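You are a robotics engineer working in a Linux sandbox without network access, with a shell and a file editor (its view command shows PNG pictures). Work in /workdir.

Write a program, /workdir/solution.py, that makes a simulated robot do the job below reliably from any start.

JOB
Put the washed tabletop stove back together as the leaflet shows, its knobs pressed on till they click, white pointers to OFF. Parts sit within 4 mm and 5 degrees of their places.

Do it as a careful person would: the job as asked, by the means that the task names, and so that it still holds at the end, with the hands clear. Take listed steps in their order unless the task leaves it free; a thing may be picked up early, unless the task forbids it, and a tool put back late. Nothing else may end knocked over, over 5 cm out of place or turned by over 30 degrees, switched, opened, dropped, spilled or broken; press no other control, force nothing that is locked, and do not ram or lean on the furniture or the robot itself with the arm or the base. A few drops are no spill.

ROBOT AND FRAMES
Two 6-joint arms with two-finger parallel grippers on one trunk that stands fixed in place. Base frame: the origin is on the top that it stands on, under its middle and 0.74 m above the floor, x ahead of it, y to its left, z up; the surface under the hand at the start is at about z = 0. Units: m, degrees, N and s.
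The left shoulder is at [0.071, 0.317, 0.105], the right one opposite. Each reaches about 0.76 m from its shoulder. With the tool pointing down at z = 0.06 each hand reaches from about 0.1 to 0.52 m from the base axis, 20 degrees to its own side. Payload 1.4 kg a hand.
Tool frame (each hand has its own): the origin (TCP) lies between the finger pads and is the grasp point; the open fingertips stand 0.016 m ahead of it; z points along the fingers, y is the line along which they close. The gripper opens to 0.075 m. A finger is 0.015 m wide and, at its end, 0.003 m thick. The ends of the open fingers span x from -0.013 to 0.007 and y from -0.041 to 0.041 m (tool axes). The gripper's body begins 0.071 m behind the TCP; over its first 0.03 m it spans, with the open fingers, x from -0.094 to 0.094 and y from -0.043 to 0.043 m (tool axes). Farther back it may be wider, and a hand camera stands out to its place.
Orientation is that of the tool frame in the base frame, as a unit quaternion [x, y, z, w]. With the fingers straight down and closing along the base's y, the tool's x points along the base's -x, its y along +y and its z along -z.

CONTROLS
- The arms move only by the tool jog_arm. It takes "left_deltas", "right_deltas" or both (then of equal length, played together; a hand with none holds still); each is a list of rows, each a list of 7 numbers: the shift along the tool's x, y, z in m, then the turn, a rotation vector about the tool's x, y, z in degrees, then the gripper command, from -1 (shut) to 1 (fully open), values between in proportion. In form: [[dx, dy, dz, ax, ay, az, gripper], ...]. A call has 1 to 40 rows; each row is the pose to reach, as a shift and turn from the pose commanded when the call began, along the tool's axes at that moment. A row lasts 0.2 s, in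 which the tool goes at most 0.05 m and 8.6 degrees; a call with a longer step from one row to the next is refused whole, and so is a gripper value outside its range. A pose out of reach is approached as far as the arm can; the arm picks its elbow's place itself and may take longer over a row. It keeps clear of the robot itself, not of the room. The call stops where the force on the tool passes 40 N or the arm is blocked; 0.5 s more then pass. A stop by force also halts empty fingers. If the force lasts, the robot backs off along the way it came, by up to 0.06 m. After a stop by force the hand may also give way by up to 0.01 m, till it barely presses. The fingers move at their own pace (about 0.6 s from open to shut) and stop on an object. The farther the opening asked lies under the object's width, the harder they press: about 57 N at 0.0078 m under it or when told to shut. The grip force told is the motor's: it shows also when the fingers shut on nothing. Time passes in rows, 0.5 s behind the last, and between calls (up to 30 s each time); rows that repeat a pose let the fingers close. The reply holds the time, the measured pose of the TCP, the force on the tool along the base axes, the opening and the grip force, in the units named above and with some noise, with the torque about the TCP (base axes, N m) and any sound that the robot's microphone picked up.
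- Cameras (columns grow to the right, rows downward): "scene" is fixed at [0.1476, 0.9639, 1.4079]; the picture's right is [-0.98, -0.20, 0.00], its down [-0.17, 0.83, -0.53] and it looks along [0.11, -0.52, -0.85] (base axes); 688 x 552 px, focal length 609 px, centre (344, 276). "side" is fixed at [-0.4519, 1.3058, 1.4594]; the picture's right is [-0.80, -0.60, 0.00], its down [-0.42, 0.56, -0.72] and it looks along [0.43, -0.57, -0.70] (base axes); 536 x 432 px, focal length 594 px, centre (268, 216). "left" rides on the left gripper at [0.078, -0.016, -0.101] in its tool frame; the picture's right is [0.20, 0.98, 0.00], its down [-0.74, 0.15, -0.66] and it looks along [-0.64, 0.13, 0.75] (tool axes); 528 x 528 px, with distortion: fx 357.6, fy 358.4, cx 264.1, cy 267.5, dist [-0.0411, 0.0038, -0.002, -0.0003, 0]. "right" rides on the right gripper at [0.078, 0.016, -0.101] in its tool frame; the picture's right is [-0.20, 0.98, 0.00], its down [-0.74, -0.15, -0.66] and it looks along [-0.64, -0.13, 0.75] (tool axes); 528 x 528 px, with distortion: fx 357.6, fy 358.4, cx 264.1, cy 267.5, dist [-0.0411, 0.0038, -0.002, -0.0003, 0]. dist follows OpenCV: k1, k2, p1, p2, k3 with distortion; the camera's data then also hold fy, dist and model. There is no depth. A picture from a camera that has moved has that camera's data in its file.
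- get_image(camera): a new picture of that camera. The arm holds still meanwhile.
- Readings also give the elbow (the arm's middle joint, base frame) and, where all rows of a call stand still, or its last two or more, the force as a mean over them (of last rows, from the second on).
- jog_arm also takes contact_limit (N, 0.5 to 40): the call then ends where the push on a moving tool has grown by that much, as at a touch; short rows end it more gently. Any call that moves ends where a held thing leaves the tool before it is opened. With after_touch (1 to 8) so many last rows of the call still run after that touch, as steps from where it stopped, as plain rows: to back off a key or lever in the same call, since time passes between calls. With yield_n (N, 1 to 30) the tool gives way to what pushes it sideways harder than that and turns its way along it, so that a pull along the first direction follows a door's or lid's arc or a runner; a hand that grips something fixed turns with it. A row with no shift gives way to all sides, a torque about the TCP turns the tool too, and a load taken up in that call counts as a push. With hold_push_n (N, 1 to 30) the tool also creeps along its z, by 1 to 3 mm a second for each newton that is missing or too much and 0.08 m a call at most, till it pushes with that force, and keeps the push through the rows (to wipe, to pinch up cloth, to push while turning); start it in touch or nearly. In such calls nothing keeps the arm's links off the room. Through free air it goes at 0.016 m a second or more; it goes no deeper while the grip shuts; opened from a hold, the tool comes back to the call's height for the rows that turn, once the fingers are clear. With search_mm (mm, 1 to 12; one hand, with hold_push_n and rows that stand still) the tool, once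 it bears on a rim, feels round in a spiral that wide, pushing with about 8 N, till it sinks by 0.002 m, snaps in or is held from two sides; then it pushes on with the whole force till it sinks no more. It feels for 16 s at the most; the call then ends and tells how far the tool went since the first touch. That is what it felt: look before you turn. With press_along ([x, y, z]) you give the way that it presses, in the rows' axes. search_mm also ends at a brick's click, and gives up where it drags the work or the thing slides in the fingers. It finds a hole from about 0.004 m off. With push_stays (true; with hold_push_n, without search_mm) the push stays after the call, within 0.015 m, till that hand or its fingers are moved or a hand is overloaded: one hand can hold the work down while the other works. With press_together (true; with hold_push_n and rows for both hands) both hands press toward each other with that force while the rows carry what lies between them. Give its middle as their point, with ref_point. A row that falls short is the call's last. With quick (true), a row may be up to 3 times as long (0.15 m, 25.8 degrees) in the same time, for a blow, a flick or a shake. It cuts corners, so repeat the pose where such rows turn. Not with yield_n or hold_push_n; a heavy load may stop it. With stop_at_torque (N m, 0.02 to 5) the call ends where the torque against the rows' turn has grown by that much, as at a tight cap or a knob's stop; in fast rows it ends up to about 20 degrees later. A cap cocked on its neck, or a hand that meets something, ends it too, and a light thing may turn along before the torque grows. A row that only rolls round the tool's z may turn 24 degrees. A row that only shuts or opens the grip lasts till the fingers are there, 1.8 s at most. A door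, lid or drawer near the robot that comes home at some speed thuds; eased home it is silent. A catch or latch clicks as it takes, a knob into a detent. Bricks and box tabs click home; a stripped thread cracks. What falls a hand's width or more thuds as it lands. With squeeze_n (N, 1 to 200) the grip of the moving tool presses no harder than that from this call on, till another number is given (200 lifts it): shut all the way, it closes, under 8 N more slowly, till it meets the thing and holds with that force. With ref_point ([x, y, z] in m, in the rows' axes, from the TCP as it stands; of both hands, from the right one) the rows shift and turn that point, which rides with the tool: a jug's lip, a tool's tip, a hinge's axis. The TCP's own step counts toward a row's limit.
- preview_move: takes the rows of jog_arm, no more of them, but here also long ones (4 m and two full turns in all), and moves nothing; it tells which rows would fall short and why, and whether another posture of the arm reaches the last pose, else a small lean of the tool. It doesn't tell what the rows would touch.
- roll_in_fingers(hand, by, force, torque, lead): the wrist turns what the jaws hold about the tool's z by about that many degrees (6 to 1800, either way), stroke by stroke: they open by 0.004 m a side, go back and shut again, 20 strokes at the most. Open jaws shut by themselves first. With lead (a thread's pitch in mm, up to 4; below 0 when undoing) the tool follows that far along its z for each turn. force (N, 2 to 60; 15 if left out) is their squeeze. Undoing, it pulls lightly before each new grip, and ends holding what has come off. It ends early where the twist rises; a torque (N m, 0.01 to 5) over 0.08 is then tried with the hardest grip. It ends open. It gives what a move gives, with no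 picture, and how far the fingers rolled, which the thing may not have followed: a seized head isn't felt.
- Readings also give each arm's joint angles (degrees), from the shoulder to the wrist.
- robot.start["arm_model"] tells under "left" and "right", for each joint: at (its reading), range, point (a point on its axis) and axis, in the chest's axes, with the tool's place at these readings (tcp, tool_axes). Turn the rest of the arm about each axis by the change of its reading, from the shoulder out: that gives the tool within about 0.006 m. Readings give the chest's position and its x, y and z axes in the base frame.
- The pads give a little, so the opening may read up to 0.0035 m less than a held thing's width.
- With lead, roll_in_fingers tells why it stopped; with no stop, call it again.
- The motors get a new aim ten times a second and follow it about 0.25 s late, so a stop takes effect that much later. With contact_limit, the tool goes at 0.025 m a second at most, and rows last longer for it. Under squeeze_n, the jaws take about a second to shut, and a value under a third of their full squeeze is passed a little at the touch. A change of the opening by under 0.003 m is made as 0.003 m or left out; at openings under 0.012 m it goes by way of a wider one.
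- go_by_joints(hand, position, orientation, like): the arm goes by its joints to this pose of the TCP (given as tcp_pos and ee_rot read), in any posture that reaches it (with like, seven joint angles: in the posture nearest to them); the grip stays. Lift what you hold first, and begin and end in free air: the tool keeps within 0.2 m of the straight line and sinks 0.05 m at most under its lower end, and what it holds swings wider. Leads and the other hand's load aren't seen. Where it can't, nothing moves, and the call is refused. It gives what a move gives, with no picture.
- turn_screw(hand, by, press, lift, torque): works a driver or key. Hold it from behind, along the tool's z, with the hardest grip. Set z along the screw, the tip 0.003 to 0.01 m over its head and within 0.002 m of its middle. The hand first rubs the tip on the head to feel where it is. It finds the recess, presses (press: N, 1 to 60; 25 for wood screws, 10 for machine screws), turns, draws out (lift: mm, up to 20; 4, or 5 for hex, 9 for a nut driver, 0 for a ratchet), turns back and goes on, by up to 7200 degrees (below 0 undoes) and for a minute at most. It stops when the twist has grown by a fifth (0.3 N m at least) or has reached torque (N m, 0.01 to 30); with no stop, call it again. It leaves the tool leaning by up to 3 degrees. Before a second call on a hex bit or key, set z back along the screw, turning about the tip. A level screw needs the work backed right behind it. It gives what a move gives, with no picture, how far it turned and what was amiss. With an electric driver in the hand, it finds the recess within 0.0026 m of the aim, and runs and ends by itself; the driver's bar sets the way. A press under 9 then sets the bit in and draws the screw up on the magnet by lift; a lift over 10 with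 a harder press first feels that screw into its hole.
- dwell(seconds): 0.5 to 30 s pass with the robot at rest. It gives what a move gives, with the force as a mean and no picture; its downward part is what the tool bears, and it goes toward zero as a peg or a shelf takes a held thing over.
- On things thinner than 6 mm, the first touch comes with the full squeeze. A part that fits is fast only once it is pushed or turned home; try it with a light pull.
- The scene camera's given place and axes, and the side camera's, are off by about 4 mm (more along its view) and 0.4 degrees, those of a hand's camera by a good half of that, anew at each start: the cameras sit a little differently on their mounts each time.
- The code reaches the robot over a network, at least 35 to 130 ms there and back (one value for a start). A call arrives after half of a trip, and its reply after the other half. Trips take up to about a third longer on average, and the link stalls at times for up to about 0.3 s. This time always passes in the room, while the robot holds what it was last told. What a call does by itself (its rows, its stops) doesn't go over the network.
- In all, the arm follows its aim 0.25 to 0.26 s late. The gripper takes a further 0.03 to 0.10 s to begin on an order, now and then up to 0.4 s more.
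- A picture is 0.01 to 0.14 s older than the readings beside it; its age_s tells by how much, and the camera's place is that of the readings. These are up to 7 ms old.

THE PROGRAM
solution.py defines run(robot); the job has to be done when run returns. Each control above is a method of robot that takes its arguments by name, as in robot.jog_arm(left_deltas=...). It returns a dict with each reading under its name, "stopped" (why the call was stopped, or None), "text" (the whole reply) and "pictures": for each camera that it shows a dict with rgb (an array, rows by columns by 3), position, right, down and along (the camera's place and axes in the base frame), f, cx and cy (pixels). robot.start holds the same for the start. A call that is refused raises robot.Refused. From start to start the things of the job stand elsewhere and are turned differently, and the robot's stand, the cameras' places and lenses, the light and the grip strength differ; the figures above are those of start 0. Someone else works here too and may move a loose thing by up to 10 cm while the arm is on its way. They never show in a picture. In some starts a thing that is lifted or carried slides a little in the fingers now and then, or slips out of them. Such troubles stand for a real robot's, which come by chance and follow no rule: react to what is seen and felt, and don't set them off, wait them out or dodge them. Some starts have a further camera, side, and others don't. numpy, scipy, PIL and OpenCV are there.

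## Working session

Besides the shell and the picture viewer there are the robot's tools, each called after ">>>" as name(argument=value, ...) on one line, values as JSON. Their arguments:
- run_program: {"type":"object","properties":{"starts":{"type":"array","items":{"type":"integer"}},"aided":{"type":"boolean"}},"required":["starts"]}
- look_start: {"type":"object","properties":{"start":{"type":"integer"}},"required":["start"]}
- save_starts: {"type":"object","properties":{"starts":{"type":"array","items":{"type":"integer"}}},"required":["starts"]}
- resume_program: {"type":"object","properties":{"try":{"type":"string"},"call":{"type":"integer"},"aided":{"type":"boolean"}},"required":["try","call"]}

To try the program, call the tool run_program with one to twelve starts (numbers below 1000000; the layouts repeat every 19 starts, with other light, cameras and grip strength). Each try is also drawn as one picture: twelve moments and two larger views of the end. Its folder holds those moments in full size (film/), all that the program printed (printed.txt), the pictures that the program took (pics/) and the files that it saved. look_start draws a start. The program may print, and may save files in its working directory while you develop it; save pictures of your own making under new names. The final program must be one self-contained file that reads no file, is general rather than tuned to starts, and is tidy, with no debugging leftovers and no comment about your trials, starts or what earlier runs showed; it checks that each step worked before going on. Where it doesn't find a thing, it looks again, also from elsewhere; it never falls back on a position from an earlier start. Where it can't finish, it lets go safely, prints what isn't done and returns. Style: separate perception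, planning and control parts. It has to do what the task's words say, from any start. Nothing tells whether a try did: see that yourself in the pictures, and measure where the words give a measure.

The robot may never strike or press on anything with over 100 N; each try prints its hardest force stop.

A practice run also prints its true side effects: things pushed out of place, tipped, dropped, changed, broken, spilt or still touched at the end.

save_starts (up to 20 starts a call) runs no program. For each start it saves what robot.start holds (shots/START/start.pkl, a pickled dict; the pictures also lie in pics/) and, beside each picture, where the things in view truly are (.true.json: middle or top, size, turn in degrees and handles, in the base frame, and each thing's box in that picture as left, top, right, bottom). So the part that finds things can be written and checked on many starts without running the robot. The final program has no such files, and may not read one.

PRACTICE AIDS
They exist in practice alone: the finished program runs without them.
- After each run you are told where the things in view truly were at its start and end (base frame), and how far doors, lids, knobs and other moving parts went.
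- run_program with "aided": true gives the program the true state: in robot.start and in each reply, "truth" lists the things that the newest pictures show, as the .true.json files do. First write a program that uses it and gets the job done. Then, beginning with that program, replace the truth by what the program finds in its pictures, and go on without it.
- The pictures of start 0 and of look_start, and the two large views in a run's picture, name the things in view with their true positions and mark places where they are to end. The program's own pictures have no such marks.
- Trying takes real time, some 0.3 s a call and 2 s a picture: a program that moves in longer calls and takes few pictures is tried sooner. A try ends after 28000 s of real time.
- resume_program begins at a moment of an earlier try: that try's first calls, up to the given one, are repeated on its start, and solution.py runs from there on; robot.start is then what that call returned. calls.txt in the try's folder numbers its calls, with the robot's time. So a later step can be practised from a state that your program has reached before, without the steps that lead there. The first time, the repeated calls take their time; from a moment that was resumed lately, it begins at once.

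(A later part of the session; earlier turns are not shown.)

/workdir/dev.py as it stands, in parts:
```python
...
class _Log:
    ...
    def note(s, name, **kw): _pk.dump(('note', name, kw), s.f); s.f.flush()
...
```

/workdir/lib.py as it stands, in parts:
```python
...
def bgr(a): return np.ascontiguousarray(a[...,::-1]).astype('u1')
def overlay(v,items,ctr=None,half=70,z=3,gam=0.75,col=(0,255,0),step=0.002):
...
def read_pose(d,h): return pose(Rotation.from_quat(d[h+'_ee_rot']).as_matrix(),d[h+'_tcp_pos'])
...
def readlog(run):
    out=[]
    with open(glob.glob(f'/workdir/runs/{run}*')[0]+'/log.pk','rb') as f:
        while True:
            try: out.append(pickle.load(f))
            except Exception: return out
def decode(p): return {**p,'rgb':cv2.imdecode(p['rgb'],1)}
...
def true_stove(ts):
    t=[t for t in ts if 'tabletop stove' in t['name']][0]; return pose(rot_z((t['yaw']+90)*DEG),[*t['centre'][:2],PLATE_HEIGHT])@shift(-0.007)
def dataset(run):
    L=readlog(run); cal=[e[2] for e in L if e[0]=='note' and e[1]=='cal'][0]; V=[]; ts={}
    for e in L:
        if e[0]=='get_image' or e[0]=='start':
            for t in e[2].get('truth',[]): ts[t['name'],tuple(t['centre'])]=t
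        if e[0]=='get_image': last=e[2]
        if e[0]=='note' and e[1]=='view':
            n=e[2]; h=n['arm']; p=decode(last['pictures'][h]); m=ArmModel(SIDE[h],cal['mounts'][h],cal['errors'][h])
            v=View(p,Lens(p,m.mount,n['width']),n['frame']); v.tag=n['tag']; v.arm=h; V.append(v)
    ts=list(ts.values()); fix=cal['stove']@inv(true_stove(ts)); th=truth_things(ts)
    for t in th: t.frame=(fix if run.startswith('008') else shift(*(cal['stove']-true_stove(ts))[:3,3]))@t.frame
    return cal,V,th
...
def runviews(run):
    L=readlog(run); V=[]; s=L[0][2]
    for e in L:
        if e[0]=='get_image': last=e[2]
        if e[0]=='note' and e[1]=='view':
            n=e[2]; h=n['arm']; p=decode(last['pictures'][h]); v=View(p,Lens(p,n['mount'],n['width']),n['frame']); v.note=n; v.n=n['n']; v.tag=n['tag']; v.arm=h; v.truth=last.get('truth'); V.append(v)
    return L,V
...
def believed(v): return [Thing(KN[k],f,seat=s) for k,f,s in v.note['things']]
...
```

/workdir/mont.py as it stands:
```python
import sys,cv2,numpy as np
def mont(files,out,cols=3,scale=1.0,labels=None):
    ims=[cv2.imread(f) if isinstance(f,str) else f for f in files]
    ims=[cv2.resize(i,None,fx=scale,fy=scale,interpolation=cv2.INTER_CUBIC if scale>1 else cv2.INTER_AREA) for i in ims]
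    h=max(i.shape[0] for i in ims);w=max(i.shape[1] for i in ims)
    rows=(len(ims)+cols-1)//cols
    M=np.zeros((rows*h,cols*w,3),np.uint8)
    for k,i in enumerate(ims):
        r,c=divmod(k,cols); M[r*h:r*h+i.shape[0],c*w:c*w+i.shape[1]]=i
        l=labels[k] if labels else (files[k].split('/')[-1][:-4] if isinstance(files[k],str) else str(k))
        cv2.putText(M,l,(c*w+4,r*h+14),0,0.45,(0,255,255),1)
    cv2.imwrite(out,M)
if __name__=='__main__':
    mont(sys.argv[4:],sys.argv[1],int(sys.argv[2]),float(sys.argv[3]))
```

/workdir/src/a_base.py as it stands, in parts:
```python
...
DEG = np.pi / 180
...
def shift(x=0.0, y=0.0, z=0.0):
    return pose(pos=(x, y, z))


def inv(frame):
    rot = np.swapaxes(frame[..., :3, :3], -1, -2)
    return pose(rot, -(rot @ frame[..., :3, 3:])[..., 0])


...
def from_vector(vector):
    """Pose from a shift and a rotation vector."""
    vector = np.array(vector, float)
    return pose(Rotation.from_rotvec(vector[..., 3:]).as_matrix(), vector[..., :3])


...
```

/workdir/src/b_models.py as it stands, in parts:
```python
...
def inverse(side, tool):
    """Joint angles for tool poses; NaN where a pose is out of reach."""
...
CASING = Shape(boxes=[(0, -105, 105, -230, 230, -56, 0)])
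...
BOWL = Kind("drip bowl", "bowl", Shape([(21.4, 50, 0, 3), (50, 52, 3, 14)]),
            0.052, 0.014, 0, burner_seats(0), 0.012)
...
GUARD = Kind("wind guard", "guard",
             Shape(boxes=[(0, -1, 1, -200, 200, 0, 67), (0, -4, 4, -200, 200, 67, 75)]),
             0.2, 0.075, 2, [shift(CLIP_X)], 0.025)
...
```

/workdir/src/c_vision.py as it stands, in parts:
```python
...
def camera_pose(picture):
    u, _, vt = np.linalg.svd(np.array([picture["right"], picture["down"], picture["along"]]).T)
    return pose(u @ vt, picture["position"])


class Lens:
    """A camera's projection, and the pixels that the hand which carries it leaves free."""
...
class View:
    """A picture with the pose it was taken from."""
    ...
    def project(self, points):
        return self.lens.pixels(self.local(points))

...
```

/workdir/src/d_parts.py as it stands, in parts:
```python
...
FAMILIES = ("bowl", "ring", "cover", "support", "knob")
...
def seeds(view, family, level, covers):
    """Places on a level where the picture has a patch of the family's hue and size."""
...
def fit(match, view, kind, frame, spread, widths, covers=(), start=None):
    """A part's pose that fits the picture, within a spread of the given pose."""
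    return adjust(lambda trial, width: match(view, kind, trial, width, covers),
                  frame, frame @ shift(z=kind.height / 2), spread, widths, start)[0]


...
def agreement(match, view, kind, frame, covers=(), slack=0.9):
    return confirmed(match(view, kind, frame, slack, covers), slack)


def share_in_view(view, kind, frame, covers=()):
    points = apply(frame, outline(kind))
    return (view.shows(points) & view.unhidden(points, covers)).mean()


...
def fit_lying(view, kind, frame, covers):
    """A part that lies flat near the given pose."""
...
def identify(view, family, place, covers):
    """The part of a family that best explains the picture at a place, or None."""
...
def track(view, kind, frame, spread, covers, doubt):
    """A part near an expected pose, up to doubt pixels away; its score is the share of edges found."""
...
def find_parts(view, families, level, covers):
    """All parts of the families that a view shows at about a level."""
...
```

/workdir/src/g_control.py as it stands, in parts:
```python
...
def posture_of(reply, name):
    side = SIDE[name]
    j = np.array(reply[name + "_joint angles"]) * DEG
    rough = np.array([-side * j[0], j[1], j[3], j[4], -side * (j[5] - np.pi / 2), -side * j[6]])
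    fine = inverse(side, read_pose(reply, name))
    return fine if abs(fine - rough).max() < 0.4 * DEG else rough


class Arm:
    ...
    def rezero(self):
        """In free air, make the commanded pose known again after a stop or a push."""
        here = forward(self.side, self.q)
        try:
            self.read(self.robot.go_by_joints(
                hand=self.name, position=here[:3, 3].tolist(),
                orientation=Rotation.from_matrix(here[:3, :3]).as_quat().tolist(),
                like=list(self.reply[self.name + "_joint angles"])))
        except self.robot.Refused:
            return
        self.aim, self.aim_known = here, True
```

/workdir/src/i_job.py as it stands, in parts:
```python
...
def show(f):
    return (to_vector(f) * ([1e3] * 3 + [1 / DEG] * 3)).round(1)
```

View /workdir/v/a.png

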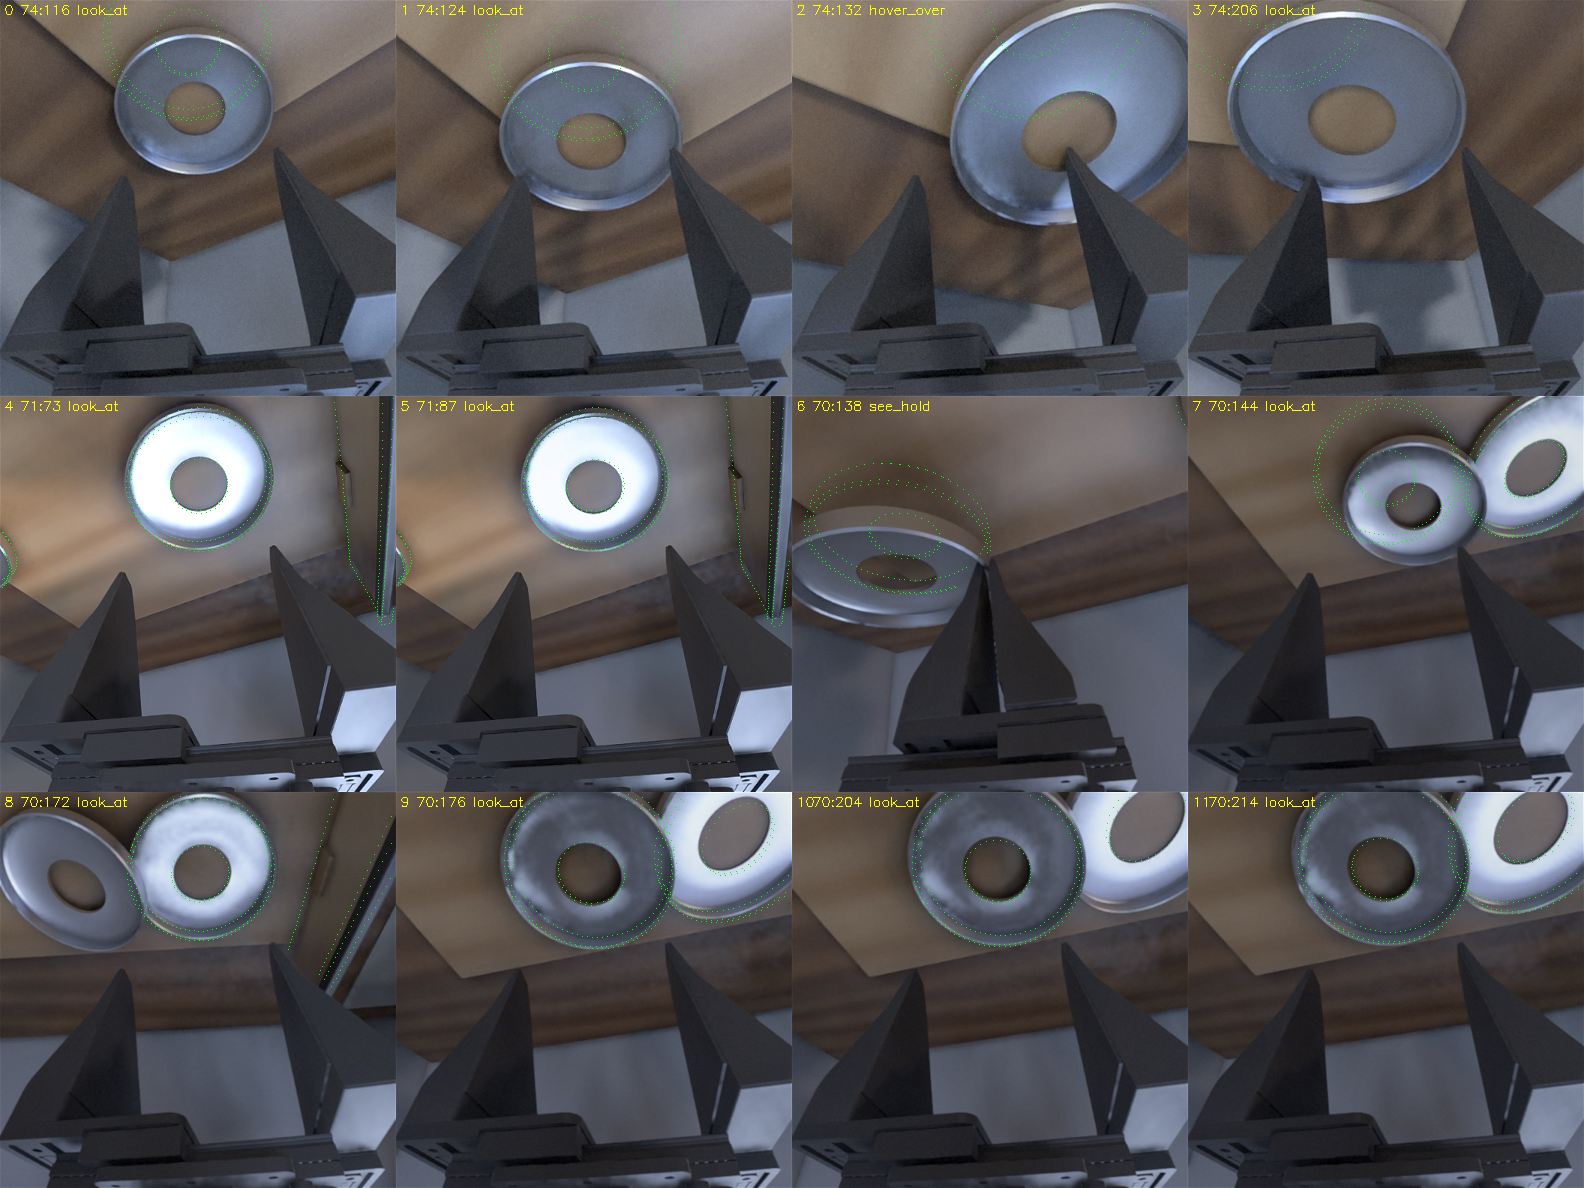

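```bash
cd /workdir; export OMP_NUM_THREADS=1; cat > t.py <<'E'
from lib import *
for run,ns in (('016_start74',(116,122,124,128,130,136,206)),('016_start71',(73,87)),('016_start70',(144,172,176))):
    L,V=runviews(run)
    for n in ns:
        v=[v for v in V if v.n==n][0]; cov=[(CASING,v.note['stove'])]
        print(run[-2:],n,'eye',v.eye*1e3,'truth',[(t['centre'],t['tilt']) for t in v.truth if 'bowl' in t['name'] and t['centre'][2]<0.05],'bel',[(t.middle*1e3).round() for t in believed(v) if t.kind is BOWL and t.seat is None])
        for p in seeds(v,'bowl',0.007,cov):
            t=fit_lying(v,BOWL,shift(*p),cov)
            if t.score>0.1: print('   ',(p*1e3).round(),(t.middle*1e3).round(),'s %.2f e %.2f b %.2f'%(t.score,agreement(match_part,v,BOWL,t.frame,cov),agreement(match_outline,v,BOWL,t.frame,cov,1.5)),'share %.2f'%share_in_view(v,BOWL,t.frame,cov), identify(v,'bowl',p,cov) is not None)
E
python3 t.py
```

```text
74 116 eye [ 425.5  -471.16  191.06] truth [([0.497, -0.529, 0.017], 0)] bel [array([ 495., -524.,   12.])]
    [ 530. -552.    7.] [ 531. -550.   18.] s 0.28 e 0.28 b 0.28 share 1.00 False
74 122 eye [ 454.5  -369.53  254.82] truth [([0.497, -0.529, 0.017], 0)] bel []
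    [ 499. -523.    7.] [ 498. -523.   15.] s 0.75 e 0.70 b 0.80 share 0.71 True
74 124 eye [ 436.96 -476.48  166.77] truth [([0.497, -0.529, 0.017], 0)] bel [array([ 498., -523.,   15.])]
74 128 eye [ 206.61 -107.63  234.5 ] truth [([0.497, -0.529, 0.017], 0)] bel []
    [ 492. -522.    7.] [ 488. -520.   19.] s 0.80 e 0.74 b 0.85 share 1.00 True
    [ 576. -315.    7.] [ 576. -307.   16.] s 0.31 e 0.30 b 0.33 share 0.72 False
    [ 624. -327.    7.] [ 646. -345.    8.] s 0.33 e 0.29 b 0.39 share 0.55 False
74 130 eye [ 417.6  -468.41  177.97] truth [([0.497, -0.529, 0.017], 0)] bel [array([ 488., -520.,   19.])]
    [ 529. -549.    7.] [ 520. -542.   20.] s 0.31 e 0.37 b 0.26 share 0.98 True
74 136 eye [ 423.73 -477.38  158.37] truth [([0.501, -0.535, 0.017], 0)] bel [array([ 511., -538.,   18.])]
    [ 508. -540.    7.] [ 506. -537.   18.] s 0.65 e 0.56 b 0.76 share 0.91 True
    [ 646. -681.    7.] [ 660. -697.    8.] s 0.24 e 0.17 b 0.35 share 0.72 False
74 206 eye [ 517.08 -469.48  165.95] truth [([0.505, -0.533, 0.017], 0)] bel [array([ 509., -533.,   15.])]
71 73 eye [ 323.68 -350.88  201.82] truth [([0.414, -0.386, 0.017], 0), ([0.361, -0.601, 0.017], 0), ([0.196, -0.557, 0.017], 0)] bel [array([ 419., -387.,   15.]), array([ 364., -600.,   18.]), array([ 199., -555.,   18.])]
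    [ 417. -387.    7.] [ 417. -386.   17.] s 0.72 e 0.70 b 0.74 share 1.00 True
    [ 615. -279.    7.] [ 617. -270.   16.] s 0.20 e 0.15 b 0.26 share 0.39 False
71 87 eye [ 321.17 -351.05  203.34] truth [([0.414, -0.386, 0.017], 0), ([0.361, -0.601, 0.017], 0), ([0.196, -0.557, 0.017], 0)] bel [array([ 417., -385.,   17.]), array([ 364., -600.,   18.]), array([ 199., -555.,   18.])]
    [ 417. -387.    7.] [ 417. -386.   17.] s 0.71 e 0.68 b 0.75 share 1.00 True
70 144 eye [ 381.11 -313.73  201.93] truth [([0.499, -0.229, 0.017], 0), ([0.499, -0.321, 0.025], 9)] bel [array([ 502., -231.,   16.]), array([ 479., -336.,   14.])]
    [ 510. -326.    7.] [ 504. -323.   17.] s 0.45 e 0.39 b 0.51 share 0.99 False
    [ 501. -224.    7.] [ 500. -231.   17.] s 0.62 e 0.58 b 0.67 share 0.65 False
70 172 eye [ 402.27 -232.65  203.87] truth [([0.499, -0.229, 0.017], 0), ([0.499, -0.321, 0.025], 9)] bel [array([ 502., -231.,   16.])]
    [ 507. -326.    7.] [ 508. -328.   10.] s 0.42 e 0.34 b 0.51 share 0.97 True
    [ 501. -227.    7.] [ 503. -229.   10.] s 0.60 e 0.58 b 0.62 share 0.99 False
    [ 711. -500.    7.] [ 713. -514.    8.] s 0.12 e 0.05 b 0.27 share 0.56 False
70 176 eye [ 416.58 -305.57  185.47] truth [([0.499, -0.229, 0.017], 0), ([0.499, -0.321, 0.025], 9)] bel [array([ 501., -322.,   23.]), array([ 505., -228.,   16.])]
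    [ 507. -327.    7.] [ 505. -324.   16.] s 0.40 e 0.35 b 0.46 share 0.92 False
    [ 498. -228.    7.] [ 501. -231.   16.] s 0.64 e 0.54 b 0.77 share 0.56 False
```

```bash
cd /workdir; export OMP_NUM_THREADS=1; cat > t.py <<'E'
from lib import *
L=readlog('016_start74'); n=0
for e in L:
    if e[0] in('note','refused','start'): continue
    n+=1
    if e[0]=='jog_arm' and (n in(113,115,117,119,121,123,125,127,129,131,133,135,137,139,150,153,160,161,199,200,203,205,207,209,211,213,215,217)):
        r=e[2]; print(n,len(e[1].get('right_deltas',[])),np.array(r['right_tcp_pos']),(posture_of(r,'right')/DEG).round(),r['right_ft_force'],r['right_wrist_torque'],r['right_gripper_width'],r.get('heard'))
    if e[0]=='jog_arm' and n in (209,215): print(e[2]['text'][-420:])
L,V=runviews('016_start71'); v=[v for v in V if v.n==73][0]; B=believed(v); print([(t.kind.name,(t.middle*1e3).round()) for t in B])
for t in find_parts(v,FAMILIES,0.007,[(CASING,v.note['stove'])]+[(t.kind.shape,t.frame) for t in B if t.kind is GUARD]): print(t.kind.name,t.middle*1e3,t.score)
E
python3 t.py; ls runs/016_start74/film
```

```text
113 4 [0.2  0.09 0.13] [ 72.  34.  58.  79.   1. -19.] [-1.7, -3.8, -1.1] [0.06, -0.04, -0.04] 0.0745 None
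115 33 [ 0.5  -0.55  0.14] [-28.  44.  41.  69.   4.   0.] [-10.6, 6.1, -5.8] [-0.27, -0.44, -0.01] 0.0745 None
117 26 [ 0.05 -0.1   0.13] [ 72. -12. 118.  76. -13.  54.] [1.1, -1.7, 2.8] [-0.04, -0.04, 0.04] 0.0745 None
119 32 [-0.04 -0.51  0.2 ] [-123.  -14.   99.   80.    3.   49.] [0.7, -3.2, -0.3] [-0.35, 0.19, -0.07] 0.0745 None
121 18 [ 0.43 -0.49  0.21] [-24.  20.  63.  77.  22.  71.] [-6.4, 1.5, -6.4] [-0.1, -0.32, 0.06] 0.0745 None
123 18 [ 0.51 -0.56  0.11] [-28.  48.  41.  67.   4.   0.] [-9.0, 5.5, -4.8] [-0.21, -0.3, -0.04] 0.0745 None
125 28 [ 0.19 -0.19  0.13] [ 23. -23. 122.  77.  -6.  56.] [-0.2, -0.8, 0.6] [0.03, 0.06, 0.08] 0.0745 None
127 10 [ 0.27 -0.17  0.2 ] [ 43. -13. 100.  82.  33.  89.] [-1.0, -3.1, -3.0] [0.01, 0.05, 0.08] 0.0745 None
129 18 [ 0.49 -0.55  0.11] [-29.  44.  46.  69.   4.   0.] [-8.8, 5.2, -5.0] [-0.03, -0.02, -0.03] 0.0745 None
131 25 [ 0.51 -0.62  0.12] [-36.  52.  33.  65.   2.  15.] [-11.4, 9.0, -6.4] [-0.52, -0.72, 0.0] 0.0745 None
133 29 [ 0.51 -0.56  0.13] [-29.  43.  45.  63.  -2. -17.] [-10.7, 6.8, -5.3] [-0.03, -0.04, -0.06] 0.0745 None
135 7 [ 0.5  -0.56  0.11] [-29.  40.  55.  57.   2.  -1.] [6.1, -4.4, 2.1] [0.04, 0.06, 0.06] 0.0745 None
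137 16 [ 0.51 -0.51  0.08] [-21.  47.  47.  69.   4. -31.] [-11.1, 3.8, -4.2] [-0.16, -0.45, -0.01] 0.0745 None
139 4 [ 0.51 -0.51  0.08] [-21.  48.  47.  70.   4. -31.] [4.0, -0.8, 0.0] [-0.14, -0.37, -0.07] 0.0245 None
150 9 [ 0.53 -0.51  0.09] [-21.  49.  44.  68.   3. -31.] [-13.2, 5.2, -8.4] [-0.39, -1.04, 0.02] 0.0036 None
153 9 [ 0.22 -0.04  0.12] [60. 10. 94. 68.  2. -2.] [-1.2, -2.4, -1.7] [0.03, 0.09, 0.08] 0.0036 None
160 5 [ 0.23 -0.04  0.12] [59. 10. 93. 68.  4. -2.] [-1.4, 0.3, -4.1] [0.13, 0.02, -0.03] 0.0036 None
161 17 [ 0.22 -0.03  0.09] [ 60.  10. 100.  60.   3.  -1.] [1.6, 3.4, 11.1] [-0.3, -0.06, 0.03] 0.004 None
199 14 [ 0.49 -0.51  0.04] [-20.  48.  56.  66.   6. -40.] [6.5, -1.6, 1.1] [0.12, 0.09, -0.04] 0.0036 None
200 4 [ 0.49 -0.51  0.04] [-20.  48.  56.  66.   6. -40.] [6.8, -1.4, 0.5] [0.07, -0.01, -0.01] 0.0238 None
203 24 [ 0.5  -0.55  0.12] [-29.  38.  59.  55.   4.   0.] [-8.0, 5.1, -2.5] [-0.03, 0.04, -0.04] 0.0749 None
205 10 [ 0.56 -0.59  0.14] [-30.  54.  28.  64.   9.  34.] [-18.5, 10.6, -10.6] [-0.69, -1.26, 0.04] 0.0749 None
207 22 [ 0.09 -0.52  0.11] [-91. -28. 130.  54.   1.  57.] [0.6, -0.7, 3.2] [0.05, 0.08, 0.02] 0.0749 None
209 31 [ 0.14 -0.56  0.07] [-84. -23. 144.  27.  -6.  66.] [-0.6, -2.4, 8.5] [0.41, 0.22, 0.05] 0.0749 None
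4, 66.2]
right_elbow: [0.0509, -0.2171, 0.348]
right joints allow a turn about the tool's z of: [50.0, -200.0]
chest position: [-0.0001, 0.0002, 0.105]
chest axes: [[1.0, 0.0, 0.0], [0.0, 1.0, -0.0001], [0.0, 0.0001, 1.0]]
stops so far: 1, the hardest at 40 N
stopped in row 5 (right hand): the force on the tool passed its limit at 40 N (the readings are from after the stop); the commanded pose is now the measured one
211 23 [ 0.45 -0.4   0.21] [-13.  13.  74.  64.   3.   2.] [-5.4, 1.3, -3.4] [0.03, -0.01, -0.04] 0.0749 None
213 13 [ 0.53 -0.56  0.16] [-28.  49.  30.  67.   3.   0.] [-12.4, 5.4, -8.6] [-0.45, -0.93, -0.03] 0.0749 None
215 27 [ 0.54 -0.56  0.23] [-28.  40.  33.  62.   2.   1.] [-4.7, 2.3, -4.1] [-0.06, -0.14, -0.01] 0.0749 None
]
right_elbow: [0.2291, -0.39, 0.3059]
right joints allow a turn about the tool's z of: [120.0, -120.0]
chest position: [-0.0002, 0.0002, 0.105]
chest axes: [[1.0, -0.0001, 0.0], [0.0001, 1.0, 0.0001], [0.0, -0.0001, 1.0]]
stops so far: 2, the hardest at 40 N
stopped in row 7 (right hand): the force on the tool passed its limit at 40 N (the readings are from after the stop); the commanded pose is now the measured one
217 18 [ 0.28 -0.42  0.21] [-24. -16.  99.  78.  22.  71.] [0.8, 0.9, 2.9] [0.03, 0.04, 0.06] 0.0749 None
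[('drip bowl', array([ 419., -387.,   15.])), ('drip bowl', array([ 364., -600.,   18.])), ('drip bowl', array([ 199., -555.,   18.])), ('small flame cover', array([ 242., -424.,   17.])), ('large flame cover', array([ 302., -373.,   17.])), ('wind guard', array([ 360., -288.,   48.])), ('pot support', array([292., 498.,  32.])), ('large flame ring', array([415., 374.,  19.])), ('pot support', array([519., 534.,  25.])), ('pot support', array([291., 339.,  33.])), ('small flame ring', array([509., 261.,  17.])), ('medium flame ring', array([391., 448.,  17.])), ('knob', array([ 87., 473.,  16.]))]
small flame cover [ 413.96 -385.14   12.69] 0.8590105859839483
00_0s.png
01_37s.png
02_58s.png
03_91s.png
04_123s.png
05_159s.png
06_193s.png
07_249s.png
08_318s.png
09_406s.png
10_495s.png
11_618s.png
```

```bash
cd /workdir; python3 -c "
from lib import *
ims=[cv2.imread('runs/016_start74/film/'+f) for f in ('00_0s.png','08_318s.png','09_406s.png','11_618s.png')]; print([i.shape for i in ims]); 
L=readlog('016_start74'); s=L[0][2]; ims+=[bgr(decode(p)['rgb']) for k,p in s['pictures'].items() if k in('scene','side')]; ims=[cv2.resize(i,(640,512)) for i in ims]; mont(ims,'v/a.png',3)"
```

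```text
[(400, 640, 3), (400, 640, 3), (400, 640, 3), (400, 640, 3)]
```

View /workdir/v/a.png

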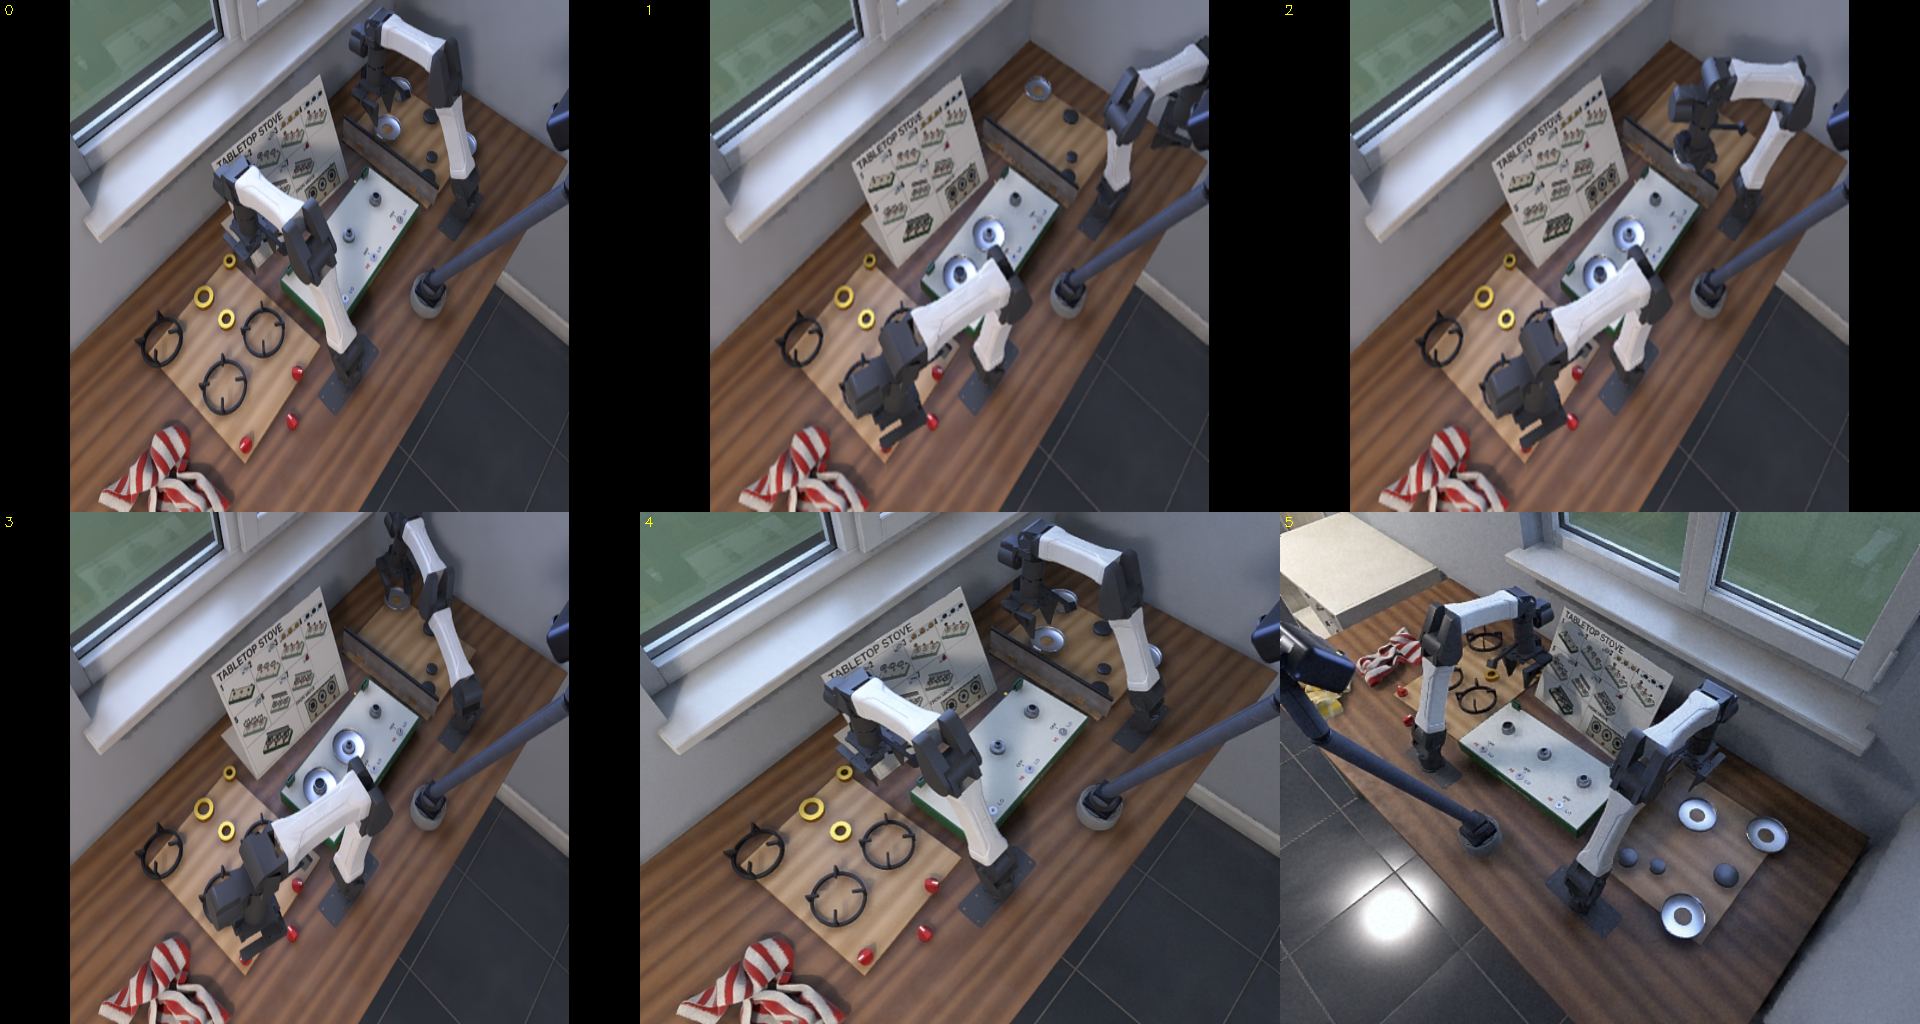

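```bash
cd /workdir; export OMP_NUM_THREADS=1; cat > t.py <<'E'
from lib import *
L=readlog('016_start74'); n=0
for e in L:
    if e[0] in('note','refused','start'): continue
    n+=1
    if n in (209,215):
        A=read_pose(last,'right'); R=np.array(e[1]['right_deltas'])
        for k,r in enumerate(R[:14]):
            T=A@from_vector(np.r_[r[:3],r[3:6]*DEG]); print(n,k+1,T[:3,3]*1e3,(inverse(-1,T)/DEG).round())
        print(e[2]['clock']-last['clock'])
    if 'right_tcp_pos' in e[2]: last=e[2]
s=L[0][2]; ims=[]
for k in('scene','side'):
    p=decode(s['pictures'][k]); v=View(p,Lens(p),camera_pose(p)); im=overlay(v,[],z=1.5,gam=0.8)
    S=true_stove(s['truth'])[:3,3]
    for (x,z,c) in ((0.375,0,(0,255,0)),(0.44,0,(0,0,255)),(0.375,0.25,(0,255,255)),(0.3,0.25,(255,0,255))):
        for q in v.project(np.array([[S[0]+x,y,z] for y in np.arange(-0.8,0.8,0.02)]))*1.5: cv2.circle(im,tuple(q.astype(int)),1,c,-1)
    for q in v.project(np.array([[x,S[1]-0.745,0] for x in np.arange(-0.2,0.8,0.02)]))*1.5: cv2.circle(im,tuple(q.astype(int)),1,(255,255,0),-1)
    ims.append(im)
mont(ims,'v/a.png',2)
E
python3 t.py
```

```text
209 1 [ 110.44 -533.77   88.65] [-88. -27. 137.  44.  -2.  60.]
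209 2 [ 130.58 -544.54   63.71] [-86. -25. 143.  33.  -4.  63.]
209 3 [ 150.72 -555.3    38.76] [-83. -21. 149.  20.  -7.  66.]
209 4 [ 163.05 -548.81   41.69] [-80. -22. 149.  21.  -7.  66.]
209 5 [ 180.52 -537.78   45.71] [-76. -23. 148.  23.  -7.  65.]
209 6 [ 201.79 -521.06   50.31] [-70. -24. 148.  25.  -7.  64.]
209 7 [ 220.64 -502.49   54.  ] [-65. -25. 147.  27.  -7.  62.]
209 8 [ 237.15 -482.7    56.76] [-59. -26. 147.  28.  -7.  61.]
209 9 [ 251.38 -462.04   58.61] [-53. -27. 146.  30.  -7.  59.]
209 10 [ 263.52 -440.82   59.58] [-48. -27. 146.  31.  -6.  58.]
209 11 [ 273.71 -419.24   59.69] [-42. -27. 145.  33.  -6.  57.]
209 12 [ 281.84 -397.21   59.03] [-36. -26. 145.  34.  -5.  55.]
209 13 [ 287.23 -374.49   57.8 ] [-30. -26. 144.  35.  -5.  54.]
209 14 [ 289.83 -351.41   56.03] [-24. -26. 144.  36.  -4.  53.]
1.7999999999999545
215 1 [ 547.87 -570.68  176.43] [-28.  46.  35.  60.   3.   0.]
215 2 [ 560.84 -576.36  196.46] [-28.  43.  38.  54.   3.   0.]
215 3 [ 548.06 -569.62  209.79] [-28.  39.  42.  54.   3.   0.]
215 4 [ 528.09 -559.07  228.71] [-28.  33.  47.  55.   3.   0.]
215 5 [ 500.02 -544.22  251.86] [-28.  26.  52.  57.   3.   0.]
215 6 [ 470.46 -528.58  272.49] [-28.  19.  57.  59.   3.   0.]
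215 7 [ 443.24 -514.19  296.32] [-28.  12.  61.  60.   3.   0.]
215 8 [ 420.32 -502.12  325.76] [-28.   5.  65.  58.   3.   0.]
215 9 [ 396.2  -488.72  353.71] [-28.  -3.  69.  57.   3.   0.]
215 10 [ 387.26 -453.89  353.43] [-24.  -7.  73.  58.   4.   0.]
215 11 [ 380.85 -417.12  341.55] [-18. -10.  77.  59.   5.   1.]
215 12 [ 371.16 -382.49  325.65] [-12. -14.  82.  61.   6.   1.]
215 13 [ 357.24 -350.71  307.18] [ -6. -17.  87.  62.   7.   1.]
215 14 [ 339.56 -322.54  286.27] [  0. -21.  93.  63.   8.   2.]
2.5
```

View /workdir/v/a.png

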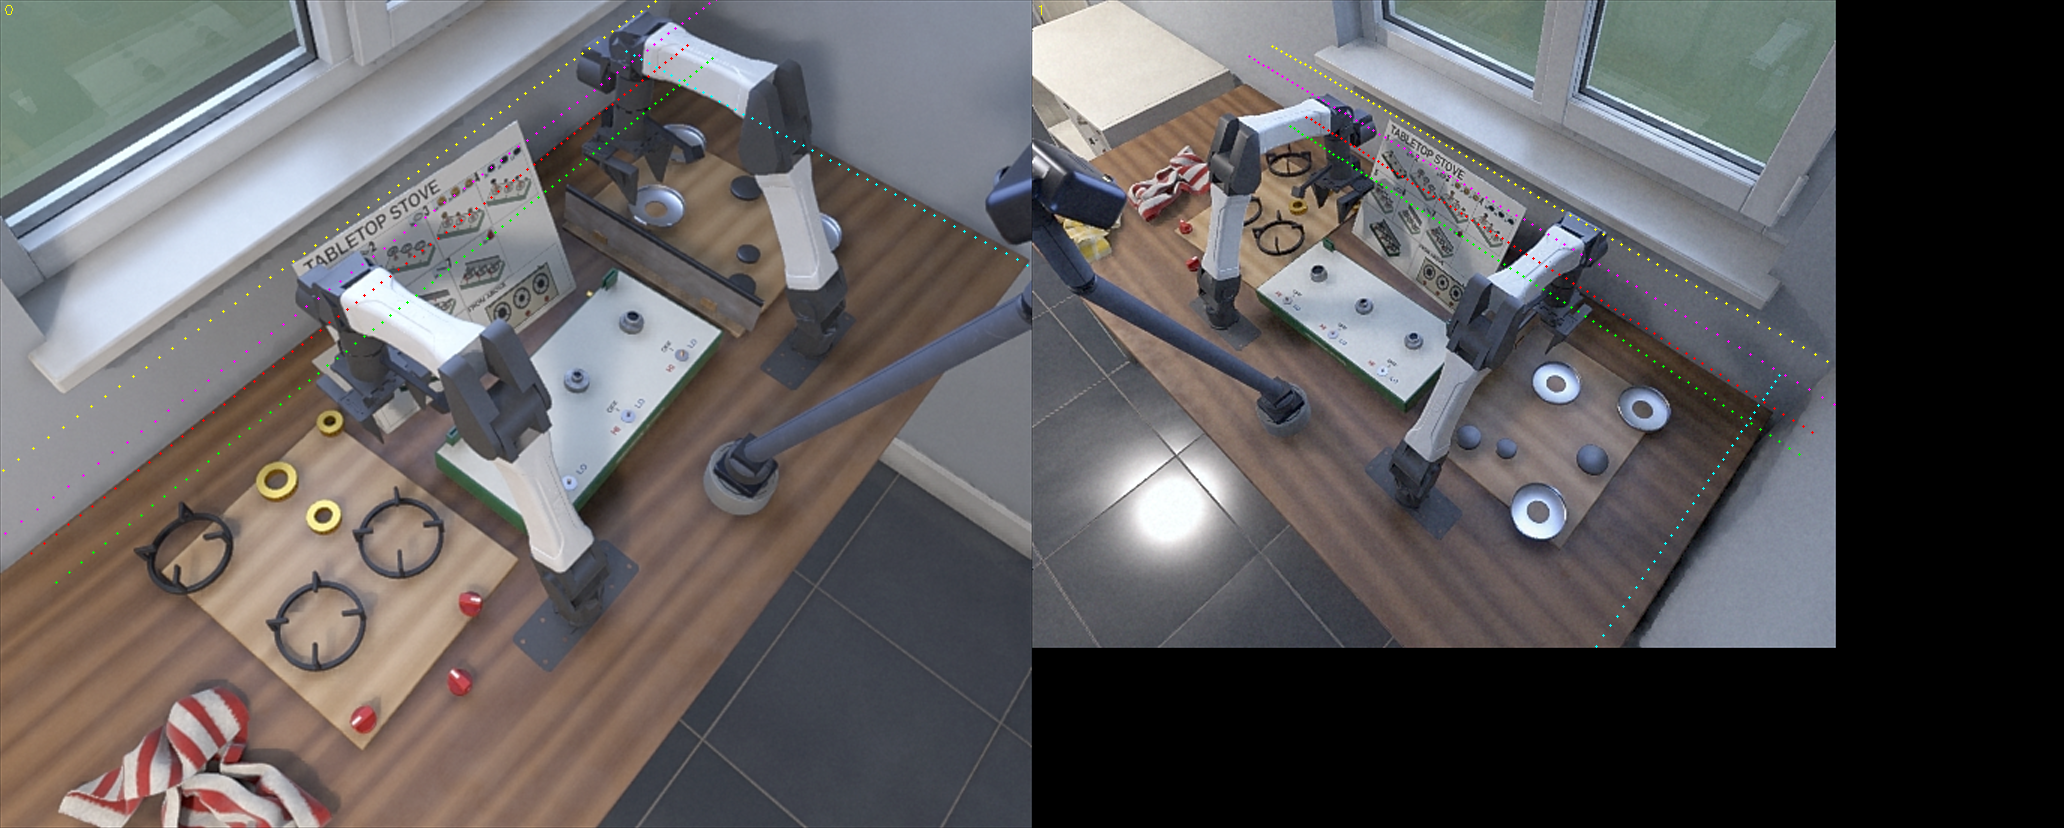

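```bash
cd /workdir; export OMP_NUM_THREADS=1; cat > t.py <<'E'
from lib import *
L,V=runviews('016_start74'); ims=[]
for n in (116,124,130,134,136,138,204,206,214,224):
    v=[v for v in V if v.n==n][0]; T=[t for t in v.truth if 'bowl' in t['name'] and t['centre'][2]<0.05]
    best=None
    for lev in (0.007,0.03,0.06,0.09):
      for p in seeds(v,'bowl',lev,[])[:1]:
        f=shift(*p)
        for w in ((12,8,5),(5,3,2)): f=fit(match_outline,v,BOWL,f,[0.02]*3+[0.2]*3,w)
        t=track(v,BOWL,f,[0.01]*3+[0.1]*3,[],5)
        if best is None or t.score>best.score: best=t
    print(n,(inverse(-1,v.note['tool'])/DEG).round(),v.eye*1e3,[t['centre'] for t in T],best and (best.middle*1e3,best.frame[:3,2],round(best.score,2)))
    if n in(116,134,204,206,214,224): ims.append(overlay(v,[(BOWL.shape,best.frame)] if best else [],z=0.9))
mont(ims,'v/a.png',3)
E
python3 t.py
```

```text
116 [-27.  nan  nan  nan   0.  -0.] [ 425.5  -471.16  191.06] [[0.497, -0.529, 0.017]] (array([ 520.41, -540.9 ,   39.89]), array([-0.09,  0.04,  1.  ]), np.float64(0.66))
124 [-27.  nan  nan  nan   1.   0.] [ 436.96 -476.48  166.77] [[0.497, -0.529, 0.017]] (array([ 526.31, -544.69,   47.86]), array([-0.12,  0.04,  0.99]), np.float64(0.67))
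130 [-27.  nan  nan  nan   1.  -0.] [ 417.6  -468.41  177.97] [[0.497, -0.529, 0.017]] (array([ 516.99, -538.44,   33.4 ]), array([-0.07,  0.01,  1.  ]), np.float64(0.73))
134 [-28.  nan  nan  nan  -5. -18.] [ 417.78 -509.    178.43] [[0.501, -0.535, 0.017]] (array([ 510.77, -538.16,   17.83]), array([ 0.01, -0.02,  1.  ]), np.float64(0.75))
136 [-28.  56.  30.  77.  -1.  -1.] [ 423.73 -477.38  158.37] [[0.501, -0.535, 0.017]] (array([ 506.14, -536.72,   17.21]), array([-0.03,  0.01,  1.  ]), np.float64(0.63))
138 [-21.  nan  nan  nan   0. -32.] [ 421.46 -490.51  158.88] [[0.501, -0.535, 0.017]] (array([ 509.82, -534.48,   16.97]), array([-0.  , -0.02,  1.  ]), np.float64(0.7))
204 [-28.  51.  38.  74.   0.  -0.] [ 418.48 -471.31  163.22] [[0.505, -0.533, 0.017]] (array([ 508.59, -532.74,   14.76]), array([-0.01, -0.02,  1.  ]), np.float64(0.7))
206 [-29.  nan  nan  nan   6.  33.] [ 517.08 -469.48  165.95] [[0.505, -0.533, 0.017]] (array([ 549.17, -560.38,   75.45]), array([-0.15,  0.09,  0.98]), np.float64(0.62))
214 [-27.  nan  nan  nan   0.  -0.] [ 452.16 -483.47  190.21] [[0.505, -0.533, 0.017]] (array([ 547.11, -557.31,   89.31]), array([-0.21,  0.08,  0.97]), np.float64(0.62))
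224 [-27.  nan  nan  nan   0.  -0.] [ 454.56 -483.46  190.17] [[0.506, -0.534, 0.017]] (array([ 550.37, -558.75,   99.58]), array([-0.23,  0.09,  0.97]), np.float64(0.63))
```

View /workdir/v/a.png

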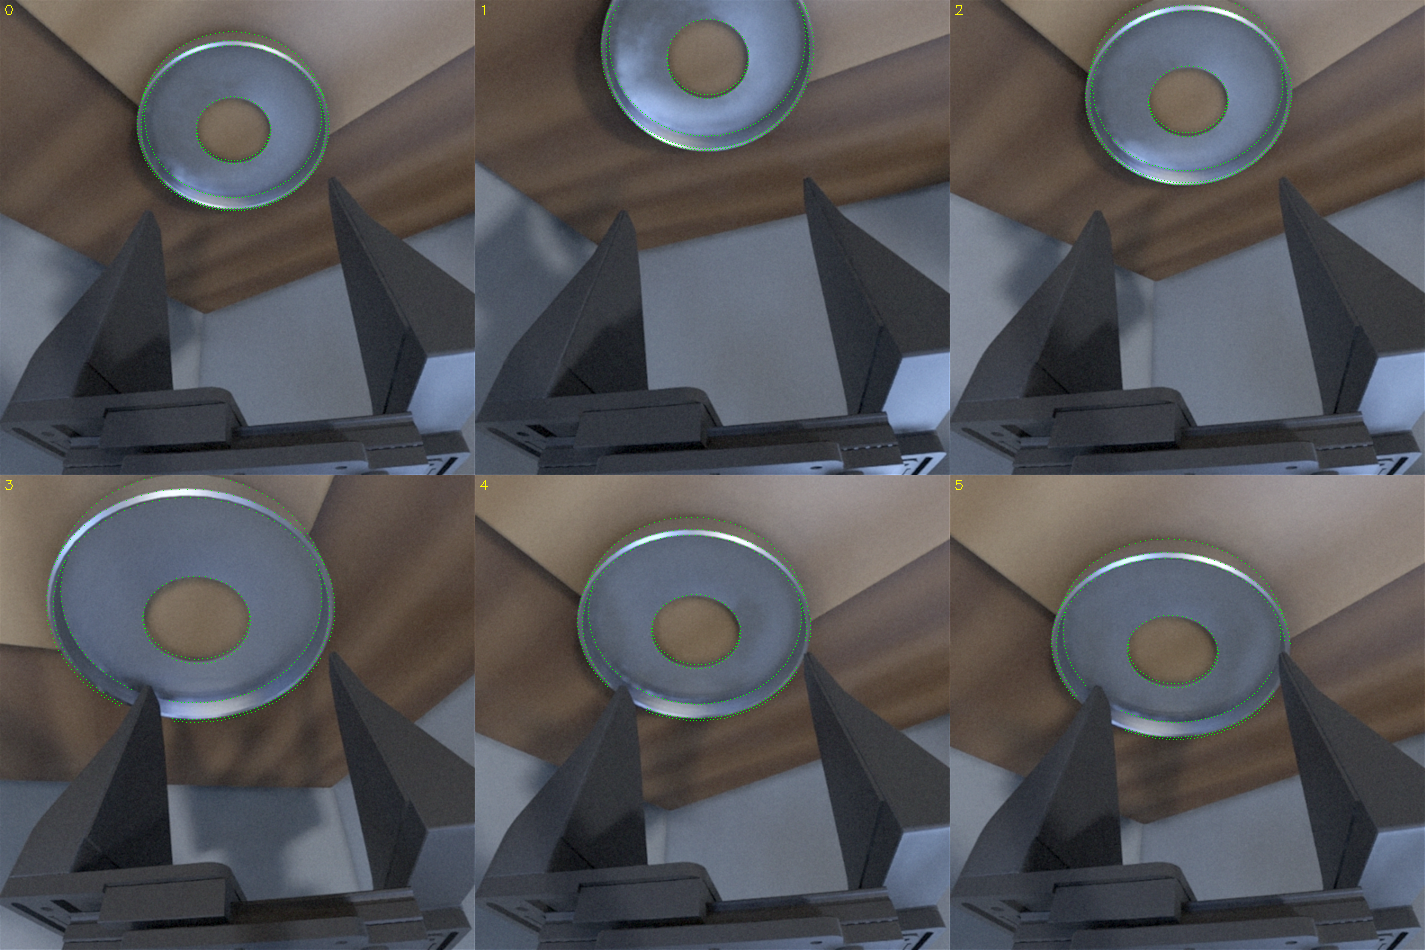

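```bash
cd /workdir; export OMP_NUM_THREADS=1; cat > t.py <<'E'
from lib import *
L,V=runviews('016_start74')
for v in V:
    if v.n in (76,92,94,96,114,116,136,204,206,214,224): 
        r=[e[2] for e in L if e[0]=='get_image'][[w.n for w in V].index(v.n)+sum(e[0]=='get_image' for e in L)-len(V)]
        j=[e[2] for e in L if e[0] in('jog_arm','go_by_joints') and e[2]['clock']<=r.get('clock',1e9)][-1]
        p=r['pictures']['right']
        print(v.n,'read cam',np.array(p['position'])*1e3,'model',v.eye*1e3,'tool',v.note['tool'][:3,3]*1e3,'read',np.array(j['right_tcp_pos'])*1e3,show(inv(camera_pose(p))@v.frame)[3:],j['right_joint angles'])
im=cv2.imread('runs/016_start74/film.png'); print(im.shape); cv2.imwrite('v/a.png',im[600:])
E
python3 t.py
```

```text
76 read cam [ 348.1 -371.7  166.2] model [ 363.69 -370.84  178.54] tool [ 411.29 -408.     70.34] read [ 537.6 -565.   153.3] [10.8  2.4 -0.8] [-28.0, 50.8, 0.0, 27.8, 68.5, 93.5, 0.3]
92 read cam [168.4 233.6 267.4] model [198.47 210.79 242.  ] tool [240.72 171.34 132.19] read [ 537.6 -565.   153.3] [-2.8 -7.9 -7. ] [-28.0, 50.8, 0.0, 27.8, 68.5, 93.5, 0.3]
94 read cam [ 125.6 -426.3  197.5] model [ 149.55 -403.24  199.05] tool [ 188.61 -488.63  118.69] read [ 537.6 -565.   153.3] [10.6  3.1  1. ] [-28.0, 50.8, 0.0, 27.8, 68.5, 93.5, 0.3]
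96 read cam [ 165.8 -408.7  156.9] model [ 185.23 -391.49  164.55] tool [ 225.95 -457.16   68.54] read [ 537.6 -565.   153.3] [10.6  2.8  0.1] [-28.0, 50.8, 0.0, 27.8, 68.5, 93.5, 0.3]
114 read cam [183.6  -5.3 217.6] model [218.02 -31.53 221.81] tool [227.06  45.98 123.84] read [ 537.6 -565.   153.3] [10.1  4.2  1.9] [-28.0, 50.8, 0.0, 27.8, 68.5, 93.5, 0.3]
116 read cam [ 414.2 -478.5  192.6] model [ 425.5  -471.16  191.06] tool [ 505.39 -529.82  117.81] read [ 537.6 -565.   153.3] [11.1  2.2 -0.2] [-28.0, 50.8, 0.0, 27.8, 68.5, 93.5, 0.3]
136 read cam [ 413.  -485.9  161.2] model [ 423.73 -477.38  158.37] tool [ 506.56 -536.4    88.3 ] read [ 537.6 -565.   153.3] [11.2  2.2  0. ] [-28.0, 50.8, 0.0, 27.8, 68.5, 93.5, 0.3]
204 read cam [ 408.1 -479.8  166.3] model [ 418.48 -471.31  163.22] tool [ 500.91 -532.44   94.88] read [ 537.6 -565.   153.3] [11.2  2.2 -0.2] [-28.0, 50.8, 0.0, 27.8, 68.5, 93.5, 0.3]
206 read cam [ 508.8 -479.8  176.5] model [ 517.08 -469.48  165.95] tool [ 560.46 -567.75  107.57] read [ 537.6 -565.   153.3] [10.1 -2.1 -5.4] [-28.0, 50.8, 0.0, 27.8, 68.5, 93.5, 0.3]
214 read cam [ 441.7 -491.   196.3] model [ 452.16 -483.47  190.21] tool [ 539.11 -545.03  131.75] read [ 537.6 -565.   153.3] [11.2  2.1 -0.2] [-28.0, 50.8, 0.0, 27.8, 68.5, 93.5, 0.3]
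224 read cam [ 443.8 -490.5  196. ] model [ 454.56 -483.46  190.17] tool [ 541.89 -545.45  129.14] read [ 537.6 -565.   153.3] [11.2  2.1 -0.3] [-28.0, 50.8, 0.0, 27.8, 68.5, 93.5, 0.3]
(1000, 1280, 3)
```

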